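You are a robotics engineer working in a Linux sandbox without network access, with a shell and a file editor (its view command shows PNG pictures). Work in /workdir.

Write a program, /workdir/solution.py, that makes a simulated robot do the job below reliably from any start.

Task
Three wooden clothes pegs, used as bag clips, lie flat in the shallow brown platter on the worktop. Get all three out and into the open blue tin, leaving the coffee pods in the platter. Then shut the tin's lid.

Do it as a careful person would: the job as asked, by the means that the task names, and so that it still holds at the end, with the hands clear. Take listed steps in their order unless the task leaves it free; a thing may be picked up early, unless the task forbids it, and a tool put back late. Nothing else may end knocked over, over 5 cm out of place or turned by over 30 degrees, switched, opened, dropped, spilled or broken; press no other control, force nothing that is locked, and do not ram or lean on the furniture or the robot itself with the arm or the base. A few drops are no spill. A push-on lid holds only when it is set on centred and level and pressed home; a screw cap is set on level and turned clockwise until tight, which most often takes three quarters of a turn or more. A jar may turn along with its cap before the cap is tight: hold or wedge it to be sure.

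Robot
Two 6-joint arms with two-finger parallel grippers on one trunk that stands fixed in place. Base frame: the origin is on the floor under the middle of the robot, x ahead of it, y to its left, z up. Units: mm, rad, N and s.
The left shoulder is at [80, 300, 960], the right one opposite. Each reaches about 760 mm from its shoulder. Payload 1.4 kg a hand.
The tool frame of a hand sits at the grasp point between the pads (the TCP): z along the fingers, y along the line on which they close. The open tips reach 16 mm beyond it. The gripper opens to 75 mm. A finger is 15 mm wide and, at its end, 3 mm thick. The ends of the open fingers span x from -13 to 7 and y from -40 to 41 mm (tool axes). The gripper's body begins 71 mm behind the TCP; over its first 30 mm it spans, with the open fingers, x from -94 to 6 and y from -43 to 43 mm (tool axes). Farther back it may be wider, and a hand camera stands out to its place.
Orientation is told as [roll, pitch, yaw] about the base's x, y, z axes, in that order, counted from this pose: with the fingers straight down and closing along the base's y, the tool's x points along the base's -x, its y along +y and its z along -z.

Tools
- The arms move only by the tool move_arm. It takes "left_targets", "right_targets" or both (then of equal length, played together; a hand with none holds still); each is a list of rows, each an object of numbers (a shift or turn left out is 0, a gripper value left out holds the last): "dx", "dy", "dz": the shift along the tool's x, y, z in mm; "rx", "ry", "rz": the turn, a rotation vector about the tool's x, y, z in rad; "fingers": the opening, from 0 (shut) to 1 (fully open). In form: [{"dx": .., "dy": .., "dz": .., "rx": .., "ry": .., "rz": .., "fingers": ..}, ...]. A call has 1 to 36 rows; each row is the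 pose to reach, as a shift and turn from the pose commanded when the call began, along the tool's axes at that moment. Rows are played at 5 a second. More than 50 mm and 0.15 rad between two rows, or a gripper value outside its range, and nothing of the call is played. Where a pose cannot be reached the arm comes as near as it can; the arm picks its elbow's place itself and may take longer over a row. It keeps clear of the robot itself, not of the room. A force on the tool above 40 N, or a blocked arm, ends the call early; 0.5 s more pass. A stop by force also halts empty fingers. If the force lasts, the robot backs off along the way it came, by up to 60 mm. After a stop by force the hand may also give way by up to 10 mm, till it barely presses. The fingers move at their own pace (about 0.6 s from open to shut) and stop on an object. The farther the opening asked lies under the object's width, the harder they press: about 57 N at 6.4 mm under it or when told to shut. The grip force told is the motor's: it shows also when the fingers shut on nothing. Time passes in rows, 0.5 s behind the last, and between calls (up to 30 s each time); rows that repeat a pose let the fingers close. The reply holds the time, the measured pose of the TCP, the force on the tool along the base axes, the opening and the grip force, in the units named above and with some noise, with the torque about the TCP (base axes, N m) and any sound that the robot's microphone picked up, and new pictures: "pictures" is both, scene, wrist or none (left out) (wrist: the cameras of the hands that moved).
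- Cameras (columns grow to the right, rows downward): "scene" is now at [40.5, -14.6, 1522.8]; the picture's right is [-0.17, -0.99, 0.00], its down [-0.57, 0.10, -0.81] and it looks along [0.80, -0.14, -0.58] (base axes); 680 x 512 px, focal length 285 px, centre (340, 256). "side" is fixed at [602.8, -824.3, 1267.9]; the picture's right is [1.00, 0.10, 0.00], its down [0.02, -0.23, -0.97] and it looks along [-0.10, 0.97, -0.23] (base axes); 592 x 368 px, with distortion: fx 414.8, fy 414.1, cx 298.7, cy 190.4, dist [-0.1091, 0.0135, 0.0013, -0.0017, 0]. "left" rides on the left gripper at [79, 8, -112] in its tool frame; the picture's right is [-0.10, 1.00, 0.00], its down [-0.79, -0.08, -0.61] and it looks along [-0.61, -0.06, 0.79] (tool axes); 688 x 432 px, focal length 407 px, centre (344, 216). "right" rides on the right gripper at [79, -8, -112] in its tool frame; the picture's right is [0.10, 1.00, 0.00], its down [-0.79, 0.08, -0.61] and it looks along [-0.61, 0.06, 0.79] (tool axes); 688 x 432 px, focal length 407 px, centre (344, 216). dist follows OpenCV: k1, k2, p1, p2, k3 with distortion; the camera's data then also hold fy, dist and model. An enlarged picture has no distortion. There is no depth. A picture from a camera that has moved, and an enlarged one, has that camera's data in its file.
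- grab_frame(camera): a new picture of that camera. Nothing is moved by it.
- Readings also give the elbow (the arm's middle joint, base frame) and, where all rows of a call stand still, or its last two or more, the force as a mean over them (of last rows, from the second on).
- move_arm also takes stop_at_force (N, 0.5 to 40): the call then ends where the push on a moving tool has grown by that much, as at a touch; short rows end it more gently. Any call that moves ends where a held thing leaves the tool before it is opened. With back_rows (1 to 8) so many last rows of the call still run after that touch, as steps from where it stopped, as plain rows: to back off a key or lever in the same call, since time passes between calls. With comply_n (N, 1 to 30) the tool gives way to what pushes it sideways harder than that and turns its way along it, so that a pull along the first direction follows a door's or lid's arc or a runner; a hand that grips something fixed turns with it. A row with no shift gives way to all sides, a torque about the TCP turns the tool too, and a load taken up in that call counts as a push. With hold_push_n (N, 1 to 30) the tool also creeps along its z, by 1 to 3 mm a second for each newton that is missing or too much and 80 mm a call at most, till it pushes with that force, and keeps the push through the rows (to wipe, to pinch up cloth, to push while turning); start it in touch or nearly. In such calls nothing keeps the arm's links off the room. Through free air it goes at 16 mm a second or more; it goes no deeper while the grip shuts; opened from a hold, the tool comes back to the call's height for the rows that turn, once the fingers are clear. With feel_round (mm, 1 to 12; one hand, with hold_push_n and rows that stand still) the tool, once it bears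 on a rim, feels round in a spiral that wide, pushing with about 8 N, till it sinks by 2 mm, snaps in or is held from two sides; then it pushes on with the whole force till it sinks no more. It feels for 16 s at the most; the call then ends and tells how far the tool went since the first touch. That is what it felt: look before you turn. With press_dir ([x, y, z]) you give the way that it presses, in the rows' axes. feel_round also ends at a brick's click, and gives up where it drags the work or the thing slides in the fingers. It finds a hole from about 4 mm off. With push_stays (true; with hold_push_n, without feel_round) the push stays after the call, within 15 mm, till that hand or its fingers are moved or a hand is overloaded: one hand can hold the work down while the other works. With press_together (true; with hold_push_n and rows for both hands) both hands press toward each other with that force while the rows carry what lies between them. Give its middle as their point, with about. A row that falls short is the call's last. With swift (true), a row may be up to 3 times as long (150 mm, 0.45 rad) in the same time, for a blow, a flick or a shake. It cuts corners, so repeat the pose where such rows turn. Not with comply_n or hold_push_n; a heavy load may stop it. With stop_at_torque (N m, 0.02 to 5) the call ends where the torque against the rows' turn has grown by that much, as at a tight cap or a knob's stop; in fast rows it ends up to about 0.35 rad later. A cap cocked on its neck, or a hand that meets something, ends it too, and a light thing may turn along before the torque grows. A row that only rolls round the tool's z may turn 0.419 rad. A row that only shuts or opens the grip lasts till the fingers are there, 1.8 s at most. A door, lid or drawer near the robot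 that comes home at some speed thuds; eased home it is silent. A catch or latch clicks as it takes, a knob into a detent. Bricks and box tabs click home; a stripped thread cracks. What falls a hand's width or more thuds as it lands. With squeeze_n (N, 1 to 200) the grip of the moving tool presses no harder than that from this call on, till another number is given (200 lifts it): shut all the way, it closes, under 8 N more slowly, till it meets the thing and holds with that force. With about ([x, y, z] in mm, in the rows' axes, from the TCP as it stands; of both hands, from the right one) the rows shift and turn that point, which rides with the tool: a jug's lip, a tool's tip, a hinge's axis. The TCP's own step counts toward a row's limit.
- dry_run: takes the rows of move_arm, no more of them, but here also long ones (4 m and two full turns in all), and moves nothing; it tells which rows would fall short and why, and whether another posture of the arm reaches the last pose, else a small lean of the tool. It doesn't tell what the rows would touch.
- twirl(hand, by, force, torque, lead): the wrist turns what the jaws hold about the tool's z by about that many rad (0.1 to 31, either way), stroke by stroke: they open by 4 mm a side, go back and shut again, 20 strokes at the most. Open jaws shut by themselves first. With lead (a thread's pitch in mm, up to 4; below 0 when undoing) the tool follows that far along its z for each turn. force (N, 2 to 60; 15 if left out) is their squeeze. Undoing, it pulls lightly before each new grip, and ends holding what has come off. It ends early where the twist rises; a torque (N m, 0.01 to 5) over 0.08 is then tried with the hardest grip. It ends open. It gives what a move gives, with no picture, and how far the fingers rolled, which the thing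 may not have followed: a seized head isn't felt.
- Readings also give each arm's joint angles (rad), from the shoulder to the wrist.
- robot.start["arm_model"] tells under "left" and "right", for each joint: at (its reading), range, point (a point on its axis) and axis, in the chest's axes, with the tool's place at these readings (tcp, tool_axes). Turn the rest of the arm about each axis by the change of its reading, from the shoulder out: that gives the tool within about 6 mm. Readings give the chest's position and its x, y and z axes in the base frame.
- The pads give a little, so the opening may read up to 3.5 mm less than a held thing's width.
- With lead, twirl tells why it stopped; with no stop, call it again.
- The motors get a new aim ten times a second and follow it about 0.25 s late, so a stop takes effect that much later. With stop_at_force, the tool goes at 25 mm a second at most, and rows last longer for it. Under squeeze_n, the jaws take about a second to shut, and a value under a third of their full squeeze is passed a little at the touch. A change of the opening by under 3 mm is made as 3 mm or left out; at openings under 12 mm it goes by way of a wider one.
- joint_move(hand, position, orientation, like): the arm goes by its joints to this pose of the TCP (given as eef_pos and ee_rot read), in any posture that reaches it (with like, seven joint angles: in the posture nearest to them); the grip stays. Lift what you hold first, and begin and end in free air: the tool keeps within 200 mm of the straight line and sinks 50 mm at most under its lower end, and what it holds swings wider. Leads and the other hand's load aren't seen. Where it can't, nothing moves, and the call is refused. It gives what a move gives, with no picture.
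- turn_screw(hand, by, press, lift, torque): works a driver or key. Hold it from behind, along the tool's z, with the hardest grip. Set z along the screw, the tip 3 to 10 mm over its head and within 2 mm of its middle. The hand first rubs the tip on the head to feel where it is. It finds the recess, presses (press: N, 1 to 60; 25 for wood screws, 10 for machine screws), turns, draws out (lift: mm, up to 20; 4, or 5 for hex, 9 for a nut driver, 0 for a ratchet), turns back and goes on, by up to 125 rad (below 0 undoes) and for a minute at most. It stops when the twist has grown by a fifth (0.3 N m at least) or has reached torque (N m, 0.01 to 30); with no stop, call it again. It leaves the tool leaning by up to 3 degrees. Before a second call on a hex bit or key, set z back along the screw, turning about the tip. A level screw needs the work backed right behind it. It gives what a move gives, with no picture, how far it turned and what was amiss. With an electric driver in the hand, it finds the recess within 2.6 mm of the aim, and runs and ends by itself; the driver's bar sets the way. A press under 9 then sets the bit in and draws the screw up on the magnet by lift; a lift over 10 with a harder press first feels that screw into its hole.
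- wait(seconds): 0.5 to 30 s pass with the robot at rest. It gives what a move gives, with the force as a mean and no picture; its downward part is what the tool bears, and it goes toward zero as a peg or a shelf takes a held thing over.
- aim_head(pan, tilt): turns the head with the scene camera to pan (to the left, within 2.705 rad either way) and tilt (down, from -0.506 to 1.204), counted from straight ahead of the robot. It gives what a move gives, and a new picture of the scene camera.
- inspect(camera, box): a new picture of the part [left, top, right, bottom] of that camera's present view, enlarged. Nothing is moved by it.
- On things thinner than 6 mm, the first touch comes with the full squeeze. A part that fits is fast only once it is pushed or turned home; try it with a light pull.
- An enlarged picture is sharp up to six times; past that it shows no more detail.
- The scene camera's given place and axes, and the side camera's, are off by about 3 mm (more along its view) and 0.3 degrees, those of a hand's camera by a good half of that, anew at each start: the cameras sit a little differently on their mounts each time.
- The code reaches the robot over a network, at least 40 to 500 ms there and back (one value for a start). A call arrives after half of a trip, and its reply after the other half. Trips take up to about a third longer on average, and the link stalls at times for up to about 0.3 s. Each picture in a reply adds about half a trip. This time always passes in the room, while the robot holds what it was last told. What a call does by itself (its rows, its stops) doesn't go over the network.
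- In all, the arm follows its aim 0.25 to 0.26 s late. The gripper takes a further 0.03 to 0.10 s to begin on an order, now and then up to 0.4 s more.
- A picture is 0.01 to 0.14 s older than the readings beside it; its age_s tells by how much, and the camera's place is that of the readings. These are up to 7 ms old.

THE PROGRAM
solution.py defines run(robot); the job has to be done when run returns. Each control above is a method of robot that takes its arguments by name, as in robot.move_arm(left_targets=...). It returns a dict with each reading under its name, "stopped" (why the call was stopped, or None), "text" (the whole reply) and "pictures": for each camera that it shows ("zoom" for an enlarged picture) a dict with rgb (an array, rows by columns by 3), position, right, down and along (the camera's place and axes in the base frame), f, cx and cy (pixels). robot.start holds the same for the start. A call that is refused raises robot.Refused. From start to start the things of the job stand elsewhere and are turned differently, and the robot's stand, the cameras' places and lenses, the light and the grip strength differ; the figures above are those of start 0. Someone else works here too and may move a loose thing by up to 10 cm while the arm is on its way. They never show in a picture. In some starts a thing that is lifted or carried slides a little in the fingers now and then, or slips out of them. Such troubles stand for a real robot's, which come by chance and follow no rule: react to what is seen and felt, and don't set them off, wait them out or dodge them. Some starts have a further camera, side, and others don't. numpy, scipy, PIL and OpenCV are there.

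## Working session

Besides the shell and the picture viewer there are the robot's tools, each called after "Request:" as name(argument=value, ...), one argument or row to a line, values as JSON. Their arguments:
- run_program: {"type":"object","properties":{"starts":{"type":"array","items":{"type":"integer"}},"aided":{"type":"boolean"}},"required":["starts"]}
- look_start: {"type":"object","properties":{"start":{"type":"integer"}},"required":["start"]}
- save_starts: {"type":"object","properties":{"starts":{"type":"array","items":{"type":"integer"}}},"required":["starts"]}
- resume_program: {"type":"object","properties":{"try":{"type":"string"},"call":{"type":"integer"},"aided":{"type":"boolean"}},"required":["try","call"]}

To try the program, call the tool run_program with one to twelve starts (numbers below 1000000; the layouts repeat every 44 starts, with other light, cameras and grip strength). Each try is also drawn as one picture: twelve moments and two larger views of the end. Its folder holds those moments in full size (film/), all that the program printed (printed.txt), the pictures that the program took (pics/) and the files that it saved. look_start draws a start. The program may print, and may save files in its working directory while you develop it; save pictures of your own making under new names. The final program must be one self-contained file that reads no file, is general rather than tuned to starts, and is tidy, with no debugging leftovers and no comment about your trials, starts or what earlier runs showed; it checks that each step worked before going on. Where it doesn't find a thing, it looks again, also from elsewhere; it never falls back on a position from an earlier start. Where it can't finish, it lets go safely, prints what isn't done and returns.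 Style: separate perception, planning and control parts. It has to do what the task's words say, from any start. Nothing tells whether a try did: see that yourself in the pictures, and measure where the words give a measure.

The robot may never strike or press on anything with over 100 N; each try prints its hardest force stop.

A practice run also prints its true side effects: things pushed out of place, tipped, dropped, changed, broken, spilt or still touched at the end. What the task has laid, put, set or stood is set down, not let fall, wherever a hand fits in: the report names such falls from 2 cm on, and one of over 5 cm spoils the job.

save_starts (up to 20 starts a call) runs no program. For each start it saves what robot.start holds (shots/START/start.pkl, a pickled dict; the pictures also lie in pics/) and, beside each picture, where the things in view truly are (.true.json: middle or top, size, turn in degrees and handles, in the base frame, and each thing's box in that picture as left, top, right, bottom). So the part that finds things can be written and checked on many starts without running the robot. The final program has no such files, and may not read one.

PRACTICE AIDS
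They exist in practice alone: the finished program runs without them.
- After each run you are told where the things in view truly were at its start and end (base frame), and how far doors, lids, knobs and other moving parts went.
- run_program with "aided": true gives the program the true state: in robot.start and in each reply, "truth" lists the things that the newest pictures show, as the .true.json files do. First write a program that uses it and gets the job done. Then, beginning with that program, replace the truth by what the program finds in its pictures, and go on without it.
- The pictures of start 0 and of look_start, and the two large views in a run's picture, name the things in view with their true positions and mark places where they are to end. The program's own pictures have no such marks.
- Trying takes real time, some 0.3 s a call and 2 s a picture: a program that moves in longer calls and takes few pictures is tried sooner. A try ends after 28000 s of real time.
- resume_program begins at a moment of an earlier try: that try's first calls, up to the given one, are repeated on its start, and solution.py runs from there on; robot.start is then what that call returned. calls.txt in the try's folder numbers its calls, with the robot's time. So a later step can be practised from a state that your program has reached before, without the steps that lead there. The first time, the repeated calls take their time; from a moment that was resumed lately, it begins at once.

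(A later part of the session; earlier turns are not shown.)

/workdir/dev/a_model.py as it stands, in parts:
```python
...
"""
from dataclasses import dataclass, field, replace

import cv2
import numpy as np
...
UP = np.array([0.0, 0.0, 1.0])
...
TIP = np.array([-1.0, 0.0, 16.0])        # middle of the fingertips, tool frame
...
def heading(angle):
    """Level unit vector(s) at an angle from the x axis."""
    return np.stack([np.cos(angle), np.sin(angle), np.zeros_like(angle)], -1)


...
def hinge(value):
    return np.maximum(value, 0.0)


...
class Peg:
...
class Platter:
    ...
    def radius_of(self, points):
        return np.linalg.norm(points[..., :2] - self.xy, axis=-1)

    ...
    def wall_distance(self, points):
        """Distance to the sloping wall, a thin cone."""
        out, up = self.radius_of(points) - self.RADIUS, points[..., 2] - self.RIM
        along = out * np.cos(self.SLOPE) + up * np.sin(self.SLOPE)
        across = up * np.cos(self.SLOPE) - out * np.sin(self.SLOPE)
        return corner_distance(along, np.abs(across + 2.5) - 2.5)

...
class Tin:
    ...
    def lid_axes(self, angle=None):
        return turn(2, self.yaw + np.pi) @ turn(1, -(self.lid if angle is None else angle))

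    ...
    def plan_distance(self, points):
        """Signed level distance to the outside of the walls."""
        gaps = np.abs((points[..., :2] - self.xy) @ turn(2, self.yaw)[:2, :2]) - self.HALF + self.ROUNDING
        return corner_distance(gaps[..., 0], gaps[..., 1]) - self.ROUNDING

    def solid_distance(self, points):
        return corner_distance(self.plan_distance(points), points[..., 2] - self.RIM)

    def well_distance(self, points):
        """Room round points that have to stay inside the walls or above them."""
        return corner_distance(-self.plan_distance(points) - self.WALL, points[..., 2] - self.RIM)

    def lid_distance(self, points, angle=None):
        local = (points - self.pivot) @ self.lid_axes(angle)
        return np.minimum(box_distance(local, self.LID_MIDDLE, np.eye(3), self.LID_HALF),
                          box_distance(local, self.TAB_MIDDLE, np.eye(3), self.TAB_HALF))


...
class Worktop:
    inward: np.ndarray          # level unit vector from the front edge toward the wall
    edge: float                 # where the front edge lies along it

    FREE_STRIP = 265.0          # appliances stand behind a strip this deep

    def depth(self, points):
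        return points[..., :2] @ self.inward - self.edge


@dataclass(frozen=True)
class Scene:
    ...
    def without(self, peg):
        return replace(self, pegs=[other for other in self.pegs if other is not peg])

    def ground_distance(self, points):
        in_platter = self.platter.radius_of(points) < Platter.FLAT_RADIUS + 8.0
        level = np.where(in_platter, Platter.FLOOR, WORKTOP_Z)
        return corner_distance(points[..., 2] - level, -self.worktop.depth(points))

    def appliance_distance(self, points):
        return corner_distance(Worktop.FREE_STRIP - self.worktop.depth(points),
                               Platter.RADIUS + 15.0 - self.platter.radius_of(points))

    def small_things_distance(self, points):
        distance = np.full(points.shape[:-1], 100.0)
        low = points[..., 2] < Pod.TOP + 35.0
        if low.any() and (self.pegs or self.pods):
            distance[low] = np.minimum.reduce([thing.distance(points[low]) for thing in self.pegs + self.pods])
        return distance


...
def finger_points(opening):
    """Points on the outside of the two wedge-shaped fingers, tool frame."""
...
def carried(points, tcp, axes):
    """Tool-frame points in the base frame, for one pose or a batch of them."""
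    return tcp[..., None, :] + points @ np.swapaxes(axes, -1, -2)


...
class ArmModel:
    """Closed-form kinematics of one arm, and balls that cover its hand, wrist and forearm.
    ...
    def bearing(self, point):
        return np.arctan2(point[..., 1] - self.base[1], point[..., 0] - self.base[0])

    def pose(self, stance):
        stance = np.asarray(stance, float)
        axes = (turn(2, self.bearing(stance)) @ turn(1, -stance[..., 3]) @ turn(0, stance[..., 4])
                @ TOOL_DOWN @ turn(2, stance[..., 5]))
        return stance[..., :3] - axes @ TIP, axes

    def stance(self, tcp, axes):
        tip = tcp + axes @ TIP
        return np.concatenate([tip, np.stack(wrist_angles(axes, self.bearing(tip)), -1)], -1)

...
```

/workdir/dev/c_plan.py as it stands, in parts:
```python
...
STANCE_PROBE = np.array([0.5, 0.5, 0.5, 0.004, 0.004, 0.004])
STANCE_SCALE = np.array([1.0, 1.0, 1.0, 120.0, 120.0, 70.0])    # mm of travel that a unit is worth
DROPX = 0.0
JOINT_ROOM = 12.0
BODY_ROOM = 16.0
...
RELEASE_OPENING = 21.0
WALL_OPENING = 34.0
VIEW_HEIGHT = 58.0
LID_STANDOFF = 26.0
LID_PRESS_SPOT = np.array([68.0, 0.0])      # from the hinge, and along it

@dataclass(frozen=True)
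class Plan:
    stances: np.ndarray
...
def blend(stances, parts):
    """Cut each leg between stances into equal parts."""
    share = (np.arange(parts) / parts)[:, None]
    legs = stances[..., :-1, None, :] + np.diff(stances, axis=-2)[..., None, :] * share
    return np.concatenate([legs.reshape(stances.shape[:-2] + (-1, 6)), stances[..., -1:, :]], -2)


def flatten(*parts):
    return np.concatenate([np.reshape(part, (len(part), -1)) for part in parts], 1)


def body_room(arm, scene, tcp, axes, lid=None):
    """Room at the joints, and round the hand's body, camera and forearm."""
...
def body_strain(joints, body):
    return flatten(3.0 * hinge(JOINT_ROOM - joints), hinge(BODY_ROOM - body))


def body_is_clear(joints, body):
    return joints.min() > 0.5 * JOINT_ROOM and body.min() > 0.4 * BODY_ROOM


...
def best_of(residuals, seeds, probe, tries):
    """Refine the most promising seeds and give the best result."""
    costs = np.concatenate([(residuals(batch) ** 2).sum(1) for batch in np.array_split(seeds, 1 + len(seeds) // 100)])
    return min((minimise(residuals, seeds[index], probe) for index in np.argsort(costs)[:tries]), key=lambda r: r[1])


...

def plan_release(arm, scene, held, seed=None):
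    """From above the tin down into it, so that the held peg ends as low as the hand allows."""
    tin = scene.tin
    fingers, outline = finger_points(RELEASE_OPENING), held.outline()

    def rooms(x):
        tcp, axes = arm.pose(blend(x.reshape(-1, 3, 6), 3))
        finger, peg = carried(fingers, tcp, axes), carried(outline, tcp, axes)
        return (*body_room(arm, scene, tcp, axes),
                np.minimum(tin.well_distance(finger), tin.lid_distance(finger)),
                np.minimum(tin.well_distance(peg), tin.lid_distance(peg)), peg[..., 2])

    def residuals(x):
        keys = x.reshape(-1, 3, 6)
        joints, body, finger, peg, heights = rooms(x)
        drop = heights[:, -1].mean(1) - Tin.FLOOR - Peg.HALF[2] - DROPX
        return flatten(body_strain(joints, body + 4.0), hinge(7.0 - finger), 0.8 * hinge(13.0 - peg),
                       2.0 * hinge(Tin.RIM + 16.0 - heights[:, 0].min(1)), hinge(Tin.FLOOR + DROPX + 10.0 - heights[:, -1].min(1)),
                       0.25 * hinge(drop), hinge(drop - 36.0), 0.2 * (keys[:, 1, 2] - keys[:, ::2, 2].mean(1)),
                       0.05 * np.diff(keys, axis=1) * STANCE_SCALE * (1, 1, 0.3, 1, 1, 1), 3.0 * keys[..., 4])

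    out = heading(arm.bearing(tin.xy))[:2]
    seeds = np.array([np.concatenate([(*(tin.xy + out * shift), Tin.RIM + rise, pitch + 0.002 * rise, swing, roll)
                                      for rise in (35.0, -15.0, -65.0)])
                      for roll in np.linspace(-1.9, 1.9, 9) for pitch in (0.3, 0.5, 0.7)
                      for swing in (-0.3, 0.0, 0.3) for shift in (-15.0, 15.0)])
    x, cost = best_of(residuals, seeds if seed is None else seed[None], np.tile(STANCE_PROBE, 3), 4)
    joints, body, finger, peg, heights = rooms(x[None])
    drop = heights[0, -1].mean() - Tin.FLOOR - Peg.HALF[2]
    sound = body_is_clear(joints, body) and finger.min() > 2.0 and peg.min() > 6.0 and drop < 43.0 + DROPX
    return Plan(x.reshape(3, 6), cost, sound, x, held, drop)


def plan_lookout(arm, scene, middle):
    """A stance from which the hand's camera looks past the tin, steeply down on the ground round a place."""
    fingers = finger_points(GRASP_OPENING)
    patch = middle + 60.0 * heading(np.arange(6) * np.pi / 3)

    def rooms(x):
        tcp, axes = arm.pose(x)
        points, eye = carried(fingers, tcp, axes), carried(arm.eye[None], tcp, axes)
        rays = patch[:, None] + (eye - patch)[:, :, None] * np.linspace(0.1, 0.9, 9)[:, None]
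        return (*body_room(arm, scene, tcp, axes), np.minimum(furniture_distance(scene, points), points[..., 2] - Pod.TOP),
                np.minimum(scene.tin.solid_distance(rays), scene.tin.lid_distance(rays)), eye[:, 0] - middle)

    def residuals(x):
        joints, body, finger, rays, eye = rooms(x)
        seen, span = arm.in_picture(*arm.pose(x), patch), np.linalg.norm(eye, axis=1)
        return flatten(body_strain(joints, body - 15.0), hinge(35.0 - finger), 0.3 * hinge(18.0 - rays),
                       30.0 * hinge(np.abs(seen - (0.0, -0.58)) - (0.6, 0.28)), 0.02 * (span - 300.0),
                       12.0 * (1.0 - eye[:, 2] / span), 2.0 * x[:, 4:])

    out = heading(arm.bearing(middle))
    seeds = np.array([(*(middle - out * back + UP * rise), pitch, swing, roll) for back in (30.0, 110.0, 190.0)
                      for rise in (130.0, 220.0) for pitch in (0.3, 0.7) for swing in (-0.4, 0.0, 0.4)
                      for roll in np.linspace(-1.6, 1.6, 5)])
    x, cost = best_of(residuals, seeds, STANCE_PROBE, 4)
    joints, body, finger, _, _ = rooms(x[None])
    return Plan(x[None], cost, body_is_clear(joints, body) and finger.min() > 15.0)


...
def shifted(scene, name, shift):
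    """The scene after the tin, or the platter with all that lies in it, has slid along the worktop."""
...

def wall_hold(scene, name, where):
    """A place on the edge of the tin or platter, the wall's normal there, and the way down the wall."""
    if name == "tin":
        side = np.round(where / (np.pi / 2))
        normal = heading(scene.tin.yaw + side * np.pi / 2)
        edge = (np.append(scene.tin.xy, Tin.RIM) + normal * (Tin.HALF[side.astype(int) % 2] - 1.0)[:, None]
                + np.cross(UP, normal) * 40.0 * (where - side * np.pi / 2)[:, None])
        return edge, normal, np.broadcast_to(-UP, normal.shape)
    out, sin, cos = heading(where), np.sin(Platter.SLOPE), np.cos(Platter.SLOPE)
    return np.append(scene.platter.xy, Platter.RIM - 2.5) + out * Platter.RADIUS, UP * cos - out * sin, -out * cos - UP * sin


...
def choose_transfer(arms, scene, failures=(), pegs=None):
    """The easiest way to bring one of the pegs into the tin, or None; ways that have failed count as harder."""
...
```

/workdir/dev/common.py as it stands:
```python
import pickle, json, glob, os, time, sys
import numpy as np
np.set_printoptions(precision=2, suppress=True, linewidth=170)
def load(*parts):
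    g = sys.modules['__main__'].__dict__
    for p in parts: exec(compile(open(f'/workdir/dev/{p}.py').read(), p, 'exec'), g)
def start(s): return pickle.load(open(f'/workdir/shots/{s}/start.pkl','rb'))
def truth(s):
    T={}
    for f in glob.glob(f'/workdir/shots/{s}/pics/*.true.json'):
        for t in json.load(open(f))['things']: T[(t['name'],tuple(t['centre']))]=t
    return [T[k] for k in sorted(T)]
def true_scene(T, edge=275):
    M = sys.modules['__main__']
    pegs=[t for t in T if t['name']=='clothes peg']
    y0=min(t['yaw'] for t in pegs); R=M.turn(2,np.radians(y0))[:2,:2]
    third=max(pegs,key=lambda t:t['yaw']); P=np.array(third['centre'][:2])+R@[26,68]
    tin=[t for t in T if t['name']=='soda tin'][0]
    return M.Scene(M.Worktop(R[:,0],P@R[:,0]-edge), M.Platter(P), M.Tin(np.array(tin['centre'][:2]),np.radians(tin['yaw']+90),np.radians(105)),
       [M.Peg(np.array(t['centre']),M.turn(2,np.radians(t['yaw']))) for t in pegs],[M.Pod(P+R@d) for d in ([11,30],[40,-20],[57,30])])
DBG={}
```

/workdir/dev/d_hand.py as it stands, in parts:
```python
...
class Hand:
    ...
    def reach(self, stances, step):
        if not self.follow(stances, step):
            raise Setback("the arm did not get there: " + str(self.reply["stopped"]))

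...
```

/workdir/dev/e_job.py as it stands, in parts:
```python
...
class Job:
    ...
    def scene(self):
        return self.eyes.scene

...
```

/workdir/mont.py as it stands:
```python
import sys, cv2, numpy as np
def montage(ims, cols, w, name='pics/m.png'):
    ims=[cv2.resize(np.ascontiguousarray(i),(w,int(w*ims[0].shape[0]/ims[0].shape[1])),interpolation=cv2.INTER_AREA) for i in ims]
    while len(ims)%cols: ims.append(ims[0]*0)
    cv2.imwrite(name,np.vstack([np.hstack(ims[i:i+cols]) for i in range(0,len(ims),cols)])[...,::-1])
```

View /workdir/runs/012_start30/film.png

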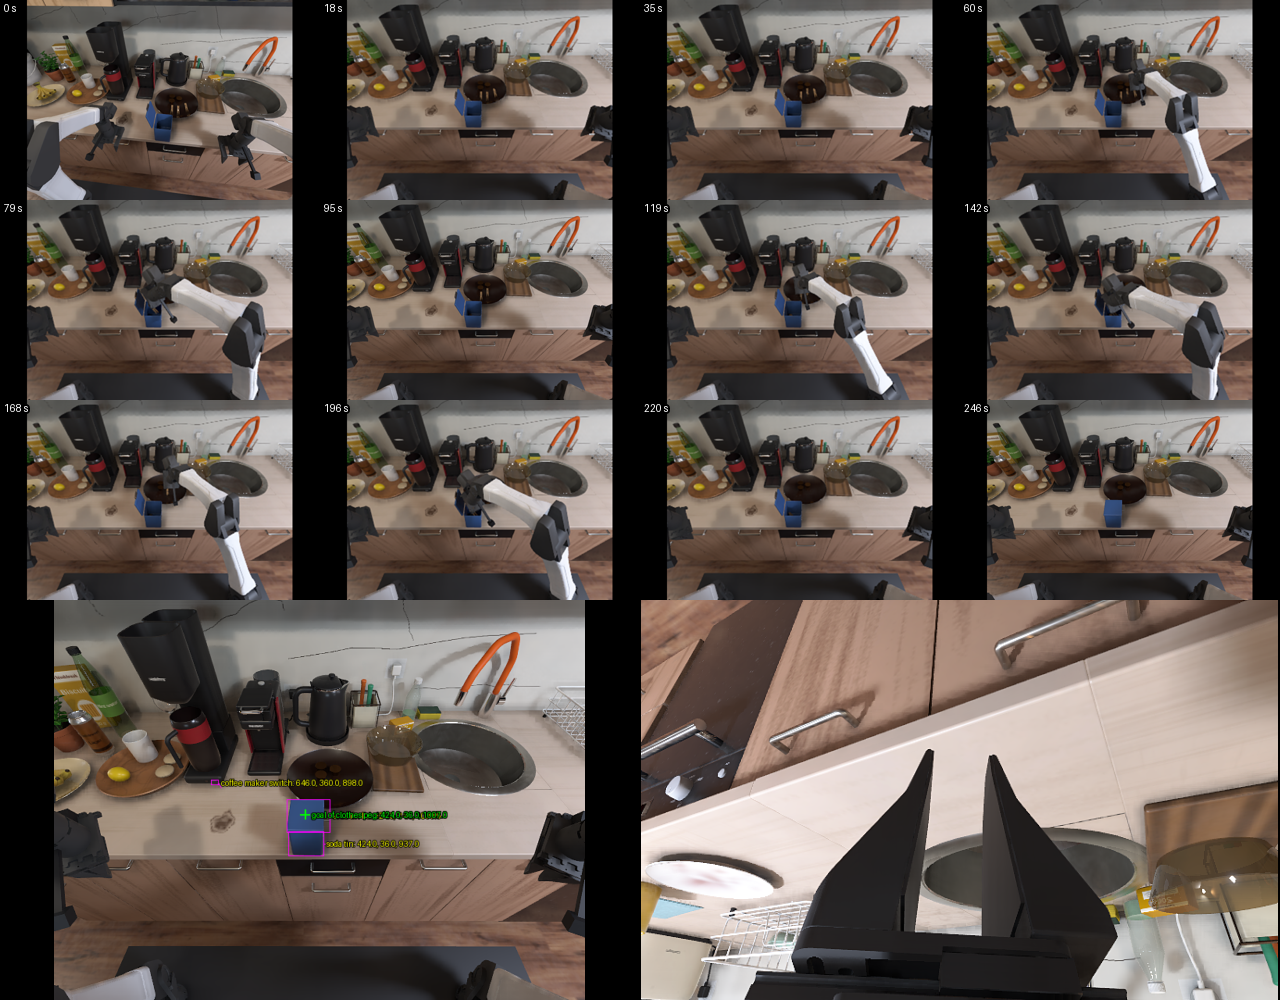

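```bash
cd /workdir; cat t_plan.py; python3 - <<'E'
p='/workdir/dev/c_plan.py'; s=open(p).read()
a=s.index('def plan_release'); b=s.index('def plan_lookout')
new='''def plan_release(arm, scene, held, seed=None):
    """From above the tin down into it, so that the held peg ends as low as the hand allows."""
    tin = scene.tin
    fingers, outline = finger_points(RELEASE_OPENING), held.outline()

    def rooms(x):
        tcp, axes = arm.pose(blend(x.reshape(-1, 3, 6), 3))
        finger, peg = carried(fingers, tcp, axes), carried(outline, tcp, axes)
        round_peg = np.minimum(tin.well_distance(peg), tin.lid_distance(peg))
        round_peg[:, -1] = -tin.plan_distance(peg[:, -1]) - Tin.WALL
        return (*body_room(arm, scene, tcp, axes), np.minimum(tin.well_distance(finger), tin.lid_distance(finger)),
                round_peg, peg[..., 2] - Tin.FLOOR)

    def residuals(x, allowed):
        keys = x.reshape(-1, 3, 6)
        joints, body, finger, peg, heights = rooms(x)
        drop = heights[:, -1].mean(1) - Peg.HALF[2]
        return flatten(body_strain(joints, body + 4.0), hinge(7.0 - finger), 0.8 * hinge(13.0 - peg),
                       2.0 * hinge(Tin.RIM - Tin.FLOOR + 16.0 - heights[:, 0].min(1)), hinge(10.0 - heights[:, -1].min(1)),
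                       9.0 * drop / allowed, hinge(drop - allowed), 0.2 * (keys[:, 1, 2] - keys[:, ::2, 2].mean(1)),
                       0.05 * np.diff(keys, axis=1) * STANCE_SCALE * (1, 1, 0.3, 1, 1, 1), 3.0 * keys[..., 4])

    out = heading(arm.bearing(tin.xy))[:2]
    for allowed in DROPS:
        seeds = np.array([np.concatenate([(*(tin.xy + out * shift), Tin.RIM + rise, pitch + 0.002 * rise, swing, roll)
                                          for rise in np.linspace(35.0, allowed - 100.0, 3)])
                          for roll in np.linspace(-1.9, 1.9, 9) for pitch in (0.3, 0.55, 0.8)
                          for swing in (-0.3, 0.0, 0.3) for shift in (-15.0, 15.0)])
        x, cost = best_of(lambda x: residuals(x, allowed), seeds if seed is None else seed[None], np.tile(STANCE_PROBE, 3), 3)
        joints, body, finger, peg, heights = rooms(x[None])
        drop = heights[0, -1].mean() - Peg.HALF[2]
        sound = body_is_clear(joints, body) and finger.min() > 3.0 and peg.min() > 7.0 and drop < allowed + 8.0
        if sound:
            break
    return Plan(x.reshape(3, 6), cost + 4.0 * (allowed - DROPS[0]), sound, x, held, drop)


'''
s=s[:a]+new+s[b:]
s=s.replace("DROPX = 0.0\n","DROPS = (36.0, 70.0, 120.0)                 # height of a peg over the tin's floor at release, best first\n")
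open(p,'w').write(s)
E
```

```text
import os; os.environ['OMP_NUM_THREADS']='1'; os.environ['OPENBLAS_NUM_THREADS']='1'
import sys; sys.path.insert(0,'dev')
from common import *
load('a_model','c_plan')
V=len(sys.argv)>1
for s in (map(int,sys.argv[1:]) if V else range(44)):
    st=start(s); sc=true_scene(truth(s)); t0=time.time(); out=[]
    for peg in sorted(sc.pegs,key=lambda p:-p.centre[1]):
        o=''
        for h in ('left','right'):
            A=ArmModel(st,h); best=None; anyg=False
            for hold in (-19,0,19):
                g=plan_grasp(A,sc,peg,hold)
                if V: print(s,h,hold,'G',g.sound,round(g.cost),g.dbg[0],round(g.dbg[1]),np.array(g.dbg[2]))
                if not g.sound: continue
                anyg=True
                r=plan_release(A,sc,g.held)
                if V: print('      R',r.sound,round(r.cost),'drop',round(r.drop),round(r.dbg[0]),np.array(r.dbg[1]),r.stances[[0,2]].ravel())
                if best is None or (not r.sound,g.cost+r.cost)<best[0]: best=((not r.sound,g.cost+r.cost),g,r,hold)
            o+=f' {h[0]}:'+('    ----     ' if best is None else f'{"ok" if best[2].sound else "NO"} {best[1].cost:3.0f}/{best[2].drop:2.0f}/{best[3]:+3d}')
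        out.append(o)
    print(f'{s:2d}','|'.join(out),f'{time.time()-t0:.0f}s',flush=True)
```

```bash
cd /workdir; cat > t_plan.py <<'E'
import os; os.environ['OMP_NUM_THREADS']='1'; os.environ['OPENBLAS_NUM_THREADS']='1'
import sys; sys.path.insert(0,'dev')
from common import *
load('a_model','c_plan')
def one(s):
    st=start(s); sc=true_scene(truth(s)); t0=time.time(); out=[]
    arms=[ArmModel(st,h) for h in ('left','right')]
    while sc.pegs:
        t=choose_transfer(arms,sc)
        if t is None: out.append('NONE %d'%len(sc.pegs)); break
        out.append(f'{t.arm.hand[0]} {t.grasp.cost:3.0f}/{t.release.cost:3.0f}/d{t.release.drop:3.0f}'); sc=sc.without(t.peg)
    return f'{s:2d} '+' | '.join(out)+f' {time.time()-t0:.0f}s'
from multiprocessing import Pool
with Pool(2) as p:
    for l in p.imap(one, list(map(int,sys.argv[1:])) or range(44)): print(l,flush=True)
E
time python3 t_plan.py
```

```text
 0 r  11/162/d 37 | r  16/222/d 70 | r 266/156/d 37 7s
 1 r   0/127/d 33 | r  17/160/d 32 | r 207/155/d 30 6s
 2 l   0/ 56/d 26 | l   0/ 56/d 26 | l   5/ 54/d 28 17s
 3 l   1/ 57/d 28 | l  10/ 57/d 28 | r   0/388/d 93 17s
 4 r   1/212/d 38 | r   1/213/d 38 | r  11/220/d 67 11s
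 5 r   4/ 59/d 27 | r  50/ 98/d 34 | l 108/196/d 39 5s
 6 r   5/251/d 39 | r   0/258/d 37 | r   0/259/d 38 8s
 7 r   1/307/d 40 | r   1/307/d 40 | r   5/256/d 73 14s
 8 NONE 3 0s
 9 l  11/ 61/d 29 | r   0/222/d 38 | r   0/222/d 38 8s
10 l   0/ 56/d 26 | l   0/ 56/d 26 | l  11/ 56/d 29 19s
11 l   5/ 57/d 28 | l   0/103/d 32 | l   0/106/d 32 20s
12 l   1/ 54/d 27 | l   0/ 55/d 26 | l 151/ 58/d 29 18s
13 NONE 3 0s
14 l   3/ 77/d 30 | l   1/ 95/d 31 | l 152/188/d 53 20s
15 l   1/ 58/d 27 | l   0/ 60/d 27 | l 148/ 61/d 29 17s
16 r  37/106/d 34 | r  15/130/d 37 | r  20/163/d 38 7s
17 r   2/394/d100 | r   7/395/d101 | r   6/396/d101 12s
18 l   6/ 58/d 28 | l   4/ 63/d 29 | l  79/ 64/d 28 16s
19 l   3/ 75/d 31 | l  10/ 68/d 30 | l 146/ 64/d 29 19s
20 r   2/216/d 39 | r   1/227/d 38 | r   1/227/d 38 10s
21 l   1/ 58/d 28 | l  10/ 61/d 28 | r   0/395/d 95 13s
22 NONE 3 0s
23 l   1/ 60/d 28 | l   0/ 63/d 28 | l 147/ 62/d 29 19s
24 r   1/118/d 34 | r  10/120/d 35 | l 158/126/d 28 6s
25 l   2/ 75/d 31 | l   1/ 91/d 31 | l 150/164/d 33 21s
26 l   0/ 64/d 26 | l   1/ 67/d 29 | l 149/ 74/d 32 16s
27 r   0/195/d 38 | r  35/213/d 40 | r 299/198/d 38 4s
28 r   4/104/d 33 | r   0/124/d 38 | r   0/124/d 38 5s
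29 l   1/ 54/d 27 | l   0/ 59/d 26 | l 151/ 61/d 29 19s
30 l   5/ 62/d 28 | l  33/ 62/d 29 | r   4/ 98/d 33 8s
31 l   6/ 58/d 28 | l  13/ 66/d 30 | l 311/ 68/d 29 9s
32 l   0/ 59/d 26 | l   4/ 55/d 27 | l   6/ 57/d 28 18s
33 l   0/ 57/d 26 | l   0/ 57/d 26 | l   5/ 55/d 27 16s
34 l   1/ 59/d 28 | l   0/ 64/d 27 | r   0/230/d 39 11s
35 l   1/ 60/d 28 | l   0/ 68/d 29 | r   1/231/d 71 17s
36 r   5/246/d 40 | r  26/220/d 40 | r   1/255/d 39 11s
37 l   1/ 57/d 27 | l   0/ 63/d 28 | l 147/ 64/d 29 19s
38 l   1/ 56/d 28 | l  10/ 57/d 28 | r   4/394/d 99 15s
39 l 221/ 73/d 31 | NONE 2 2s
40 l   2/ 76/d 30 | l   1/ 92/d 31 | l 148/ 66/d 30 18s
41 l   4/ 73/d 31 | l  13/ 73/d 31 | l   0/105/d 32 20s
42 l   0/ 64/d 26 | l   0/ 64/d 26 | l  11/ 56/d 28 22s
43 l   0/ 55/d 26 | l   0/ 55/d 26 | l  11/ 58/d 29 20s
real	4m41.836s
user	8m43.748s
sys	0m9.989s
```

```bash
cd /workdir; python3 - <<'E'
p='/workdir/dev/c_plan.py'; s=open(p).read()
a=s.index('def wall_hold'); b=s.index('@dataclass(frozen=True)\nclass Transfer')
new='''def pinch_places(scene, name):
    """Edges by which the tin or platter can be held: the middles, the walls' normals, and the ways into the walls."""
    if name == "platter":
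        out, sin, cos = heading(np.arange(24) * np.pi / 12), np.sin(Platter.SLOPE), np.cos(Platter.SLOPE)
        return np.append(scene.platter.xy, Platter.RIM - 2.5) + out * Platter.RADIUS, UP * cos - out * sin, -out * cos - UP * sin
    tin, lid = scene.tin, scene.tin.lid_axes()
    places = [(np.append(tin.xy, Tin.RIM) + normal * (Tin.HALF[side % 2] - 1.0), normal, -UP)
              for side in (1, 2, 3) for normal in [heading(tin.yaw + side * np.pi / 2)]]
    places += [(tin.pivot + lid @ (Tin.LID_MIDDLE + (0.0, side * Tin.LID_HALF[1], 0.0)), lid[:, 2], -side * lid[:, 1])
               for side in (-1.0, 1.0)]
    return tuple(map(np.array, zip(*places)))


def plan_slide(arm, scene, name, shift):
    """Pinch an edge of the tin or platter and slide it: approach, hold, half way, arrival, retreat.

    Parameters: which edge, which finger is outside, where along the edge, and the fingers' slant along it.
    """
    fingers = finger_points(WALL_OPENING)
    shares, backs = np.array([0.0, 0.0, 0.5, 1.0, 1.0]), np.array([-24.0, 20.0, 20.0, 20.0, -24.0])
    scenes = [shifted(scene, name, shift * share) for share in shares]
    places = pinch_places(scene, name)

    def poses(x):
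        edge, normal, into = (part[np.round(x[:, 0]).astype(int)] for part in places)
        sideways = np.cross(normal, into)
        along = into * np.cos(x[:, 3:]) + sideways * np.sin(x[:, 3:])
        across = normal * np.sign(x[:, 1:2])
        way = (along + into) / ((along + into) * into).sum(-1, keepdims=True)
        tips = (edge + sideways * x[:, 2:3])[:, None] + np.append(shift, 0.0) * shares[:, None] + way[:, None] * backs[:, None]
        axes = np.repeat(np.stack([np.cross(across, along), across, along], -1)[:, None], len(shares), 1)
        return tips - axes @ TIP, axes

    def rooms(x):
        tcp, axes = poses(x)
        found = []
        for index, now in enumerate(scenes):
            points = carried(fingers, tcp[:, index], axes[:, index])
            walls = np.maximum(now.tin.solid_distance(points), now.tin.well_distance(points) if name == "tin" else -np.inf)
            found.append((*body_room(arm, now, tcp[:, index], axes[:, index]), np.minimum.reduce([
                walls, now.tin.lid_distance(points), now.platter.wall_distance(points), now.appliance_distance(points),
                now.small_things_distance(points), now.ground_distance(points) + 8.0])))
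        return [np.stack(part, 1) for part in zip(*found)]

    def residuals(x):
        joints, body, finger = rooms(x)
        lever = places[0][np.round(x[:, 0]).astype(int), :2] - getattr(scene, name).xy
        return flatten(body_strain(joints, body), hinge(11.0 - finger), 0.06 * lever @ (shift[1], -shift[0]) / np.linalg.norm(shift),
                       0.2 * x[:, 2], hinge(np.abs(x[:, 2]) - 20.0), 5.0 * x[:, 3], 40.0 * hinge(np.abs(x[:, 3]) - 0.9))

    seeds = np.array([(edge, outside, 0.0, slant) for edge in range(len(places[0])) for outside in (-1, 1)
                      for slant in np.linspace(-0.9, 0.9, 7)])
    x, cost = best_of(residuals, seeds, (0.004, 0.004, 0.5, 0.004), 3)
    joints, body, finger = rooms(x[None])
    tcp, axes = poses(x[None])
    DBG['slide'] = (x, [r.min() for r in rooms(x[None])])
    return Plan(arm.stance(tcp[0], axes[0]), cost, body_is_clear(joints, body) and finger.min() > 3.0, x)


def best_arm(arms, planner, *details):
    """The arm for which a planner finds the best plan, and that plan."""
    return min(((arm, planner(arm, *details)) for arm in arms), key=lambda option: (not option[1].sound, option[1].cost))


'''
s=s[:a]+new+s[b:]
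s+='''

def slide_is_free(scene, name, shift):
    """Whether a slide keeps the tin and the platter on the worktop, apart, and off any peg that lies outside."""
    for share in (0.25, 0.5, 0.75, 1.0):
        now = shifted(scene, name, shift * share)
        gap, gap_before = (each.tin.plan_distance(each.platter.outline()).min() for each in (now, scene))
        strays = [peg.outline() for peg in scene.pegs if scene.platter.radius_of(peg.centre) > Platter.RADIUS]
        if gap < min(12.0, gap_before - 1.0) or any(
                now.tin.plan_distance(stray).min() < 5.0 if name == "tin" else now.platter.radius_of(stray).min() < 120.0
                for stray in strays):
            return False
    return (now.worktop.depth(now.platter.xy) > 130.0 and now.worktop.depth(now.tin.xy) > 25.0
            and abs((now.tin.xy - now.platter.xy) @ now.worktop.along) < Worktop.FREE_SPAN)


def make_room(arms, scene):
    """The shortest slides, of the tin and then of the platter, that bring the pegs within easy reach."""
    top = scene.worktop
    forward = -top.inward * hinge(top.depth(scene.tin.xy) - 60.0)
    tin_shifts = [np.zeros(2)] + [top.along * aside + forward for aside in np.arange(-5, 6) * 42.0]
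    options = [[(name, shift) for name, shift in (("tin", tin_shift), ("platter", -top.inward * pull)) if np.linalg.norm(shift) > 20.0]
               for tin_shift in tin_shifts for pull in (0.0, 50.0, 95.0, 135.0)]
    fallback = []
    for slides in sorted(filter(None, options), key=lambda slides: sum(60.0 + np.linalg.norm(shift) for _, shift in slides)):
        scenes = list(accumulate(slides, lambda now, slide: shifted(now, *slide), initial=scene))
        if not all(slide_is_free(now, *slide) for now, slide in zip(scenes, slides)):
            continue
        transfers = list(takewhile(bool, (choose_transfer(arms, replace(scenes[-1], pegs=[peg])) for peg in scenes[-1].pegs[::-1])))
        log('   option', slides, [(t.arm.hand[0], round(t.grasp.cost), round(t.release.drop)) for t in transfers])
        if len(transfers) < len(scene.pegs) or not all(best_arm(arms, plan_slide, now, *slide)[1].sound for now, slide in zip(scenes, slides)):
            continue
        if max(transfer.grasp.cost for transfer in transfers) < EASY_GRASP:
            return slides
        fallback = fallback or slides
    return fallback
'''
s=s.replace("VIEW_HEIGHT = 58.0","VIEW_HEIGHT = 58.0\nEASY_GRASP = 60.0")
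open(p,'w').write(s)
p='/workdir/dev/a_model.py'; s=open(p).read()
s=s.replace('''    FREE_STRIP = 265.0          # appliances stand behind a strip this deep
''','''    FREE_STRIP = 265.0          # appliances stand behind a strip this deep
    FREE_SPAN = 290.0           # and farther than this to either side of the platter

    @property
    def along(self):
        return np.array([-self.inward[1], self.inward[0]])
''')
s=s.replace("from dataclasses import dataclass, field, replace\n","from dataclasses import dataclass, field, replace\nfrom itertools import accumulate, takewhile\n")
open(p,'w').write(s)
E
cat > t_room.py <<'E'
import os; os.environ['OMP_NUM_THREADS']='1'; os.environ['OPENBLAS_NUM_THREADS']='1'
import sys; sys.path.insert(0,'dev')
from common import *
load('a_model','c_plan')
L=[]
def log(*a): L.append(' '.join(map(str,a)).replace('array',''))
def one(s):
    L.clear()
    st=start(s); sc=true_scene(truth(s)); t0=time.time()
    arms=[ArmModel(st,h) for h in ('left','right')]
    r=make_room(arms,sc); M=[l for l in L if not l.endswith('[]')]
    for sl in r:
        for a in arms:
            p=plan_slide(a,sc,*sl); M.append(f'  {sl[0]} {a.hand} {p.sound} {p.cost:.0f} {DBG["slide"][0]} {np.array(DBG["slide"][1])}')
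        sc=shifted(sc,*sl)
    return f'{s:2d} {r} {time.time()-t0:.0f}s\n'+'\n'.join(M)
from multiprocessing import Pool
with Pool(2) as p:
    for l in p.imap(one, list(map(int,sys.argv[1:]))): print(l,flush=True)
E
time python3 t_room.py 8 13 22 39
```

```text
 8 [('tin', array([   0., -210.])), ('platter', array([-95.,  -0.]))] 6s
   option [('tin', ([   0., -210.])), ('platter', ([-95.,  -0.]))] [('r', 12, 71), ('r', 11, 69), ('r', 6, 70)]
  tin left False 5054 [ 0.   -1.    6.54  1.72] [ 4.36 12.56 -2.96]
  tin right True 20 [3.   1.   0.   0.08] [12.43 54.   17.  ]
  platter left True 0 [12.  1.  0. -0.] [15.2  39.8  15.76]
  platter right True 8 [13.    1.    1.29 -0.33] [33.5  15.95 14.35]
13 [('platter', array([-95.,  -0.]))] 8s
   option [('platter', ([-95.,  -0.]))] [('r', 6, 104), ('r', 1, 101), ('r', 1, 106)]
  platter left False 17055 [12.   -1.   36.56 -0.22] [-25.14  -9.34  -2.36]
  platter right True 0 [12. -1.  0.  0.] [26.49 39.45 15.76]
22 [('tin', array([ -0., 168.])), ('platter', array([-135.,   -0.]))] 12s
   option [('tin', ([ -0., 168.])), ('platter', ([-95.,  -0.]))] [('l', 75, 32), ('l', 7, 40), ('l', 4, 66)]
   option [('tin', ([ -0., 168.])), ('platter', ([-135.,   -0.]))] [('l', 13, 31), ('l', 2, 39), ('l', 6, 39)]
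  tin left True 19 [ 4.   -1.    0.   -0.12] [12.03 54.   17.  ]
  tin right False 9789 [ 0.   -1.    2.47  1.22] [  4.48 -11.01  -0.57]
  platter left True 0 [12.  1.  0. -0.] [15.02 17.21 15.76]
  platter right True 0 [12.    1.   -0.01  0.12] [11.98 38.76 15.31]
39 [('tin', array([ -0., 168.]))] 17s
   option [('tin', ([-0., 84.]))] [('l', 34, 59), ('l', 278, 64), ('l', 56, 28)]
   option [('tin', ([ -0., 126.]))] [('l', 132, 30), ('l', 10, 31), ('l', 2, 31)]
   option [('tin', ([ -0., 168.]))] [('l', 28, 30), ('l', 1, 31), ('l', 2, 31)]
  tin left True 212 [ 3.    1.   24.87  1.15] [10.98 16.71 14.09]
  tin right True 20 [ 3.  1.  0. -0.] [38.41 54.   17.  ]
real	0m25.525s
user	0m40.906s
sys	0m0.608s
```

```bash
cd /workdir; cat mont.py; cat > pv.py <<'E'
import sys,pickle,cv2,numpy as np,glob
# pv.py run [indices]  -> list or montage
d=sorted(glob.glob(f'runs/*{sys.argv[1]}'))[-1]; P=pickle.load(open(d+'/pics.pkl','rb'))
if len(sys.argv)==2: print(d,' '.join(f"{i}:{p['cam'][0]}{p['t']:.0f}" for i,p in enumerate(P))); sys.exit()
ims=[]
for i in map(int,sys.argv[2:]):
    im=cv2.imdecode(P[i]['rgb'],1)[...,::-1]; im=cv2.resize(im,(560,int(560*im.shape[0]/im.shape[1]))); c=np.zeros((420,560,3),np.uint8); c[:im.shape[0]]=im[:420]
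    cv2.putText(c,f"{i} {P[i]['cam']} {P[i]['t']:.0f}s",(5,18),0,0.6,(0,255,255),2); ims.append(c)
n=min(3,len(ims)) if len(ims)!=4 else 2
while len(ims)%n: ims.append(np.zeros_like(ims[0]))
cv2.imwrite('pics/m.png',np.vstack([np.hstack(ims[i:i+n]) for i in range(0,len(ims),n)]))
E
python3 pv.py 012_start30
```

```text
import sys, cv2, numpy as np
def montage(ims, cols, w, name='pics/m.png'):
    ims=[cv2.resize(np.ascontiguousarray(i),(w,int(w*ims[0].shape[0]/ims[0].shape[1])),interpolation=cv2.INTER_AREA) for i in ims]
    while len(ims)%cols: ims.append(ims[0]*0)
    cv2.imwrite(name,np.vstack([np.hstack(ims[i:i+cols]) for i in range(0,len(ims),cols)])[...,::-1])
runs/012_start30 0:s6 1:z6 2:z6 3:z6 4:l6 5:r6 6:r26 7:s36 8:z36 9:z36 10:z36 11:r54 12:r74 13:s95 14:z95 15:z95 16:z95 17:r113 18:r132 19:s152 20:z152 21:z152 22:z152 23:r168 24:r186 25:s206 26:z206 27:z206 28:z206 29:l224 30:s245 31:z245 32:z245 33:z245
```

```bash
cd /workdir; python3 pv.py 012_start30 11 12 18 24 29 33
```

```text
(no output)
```

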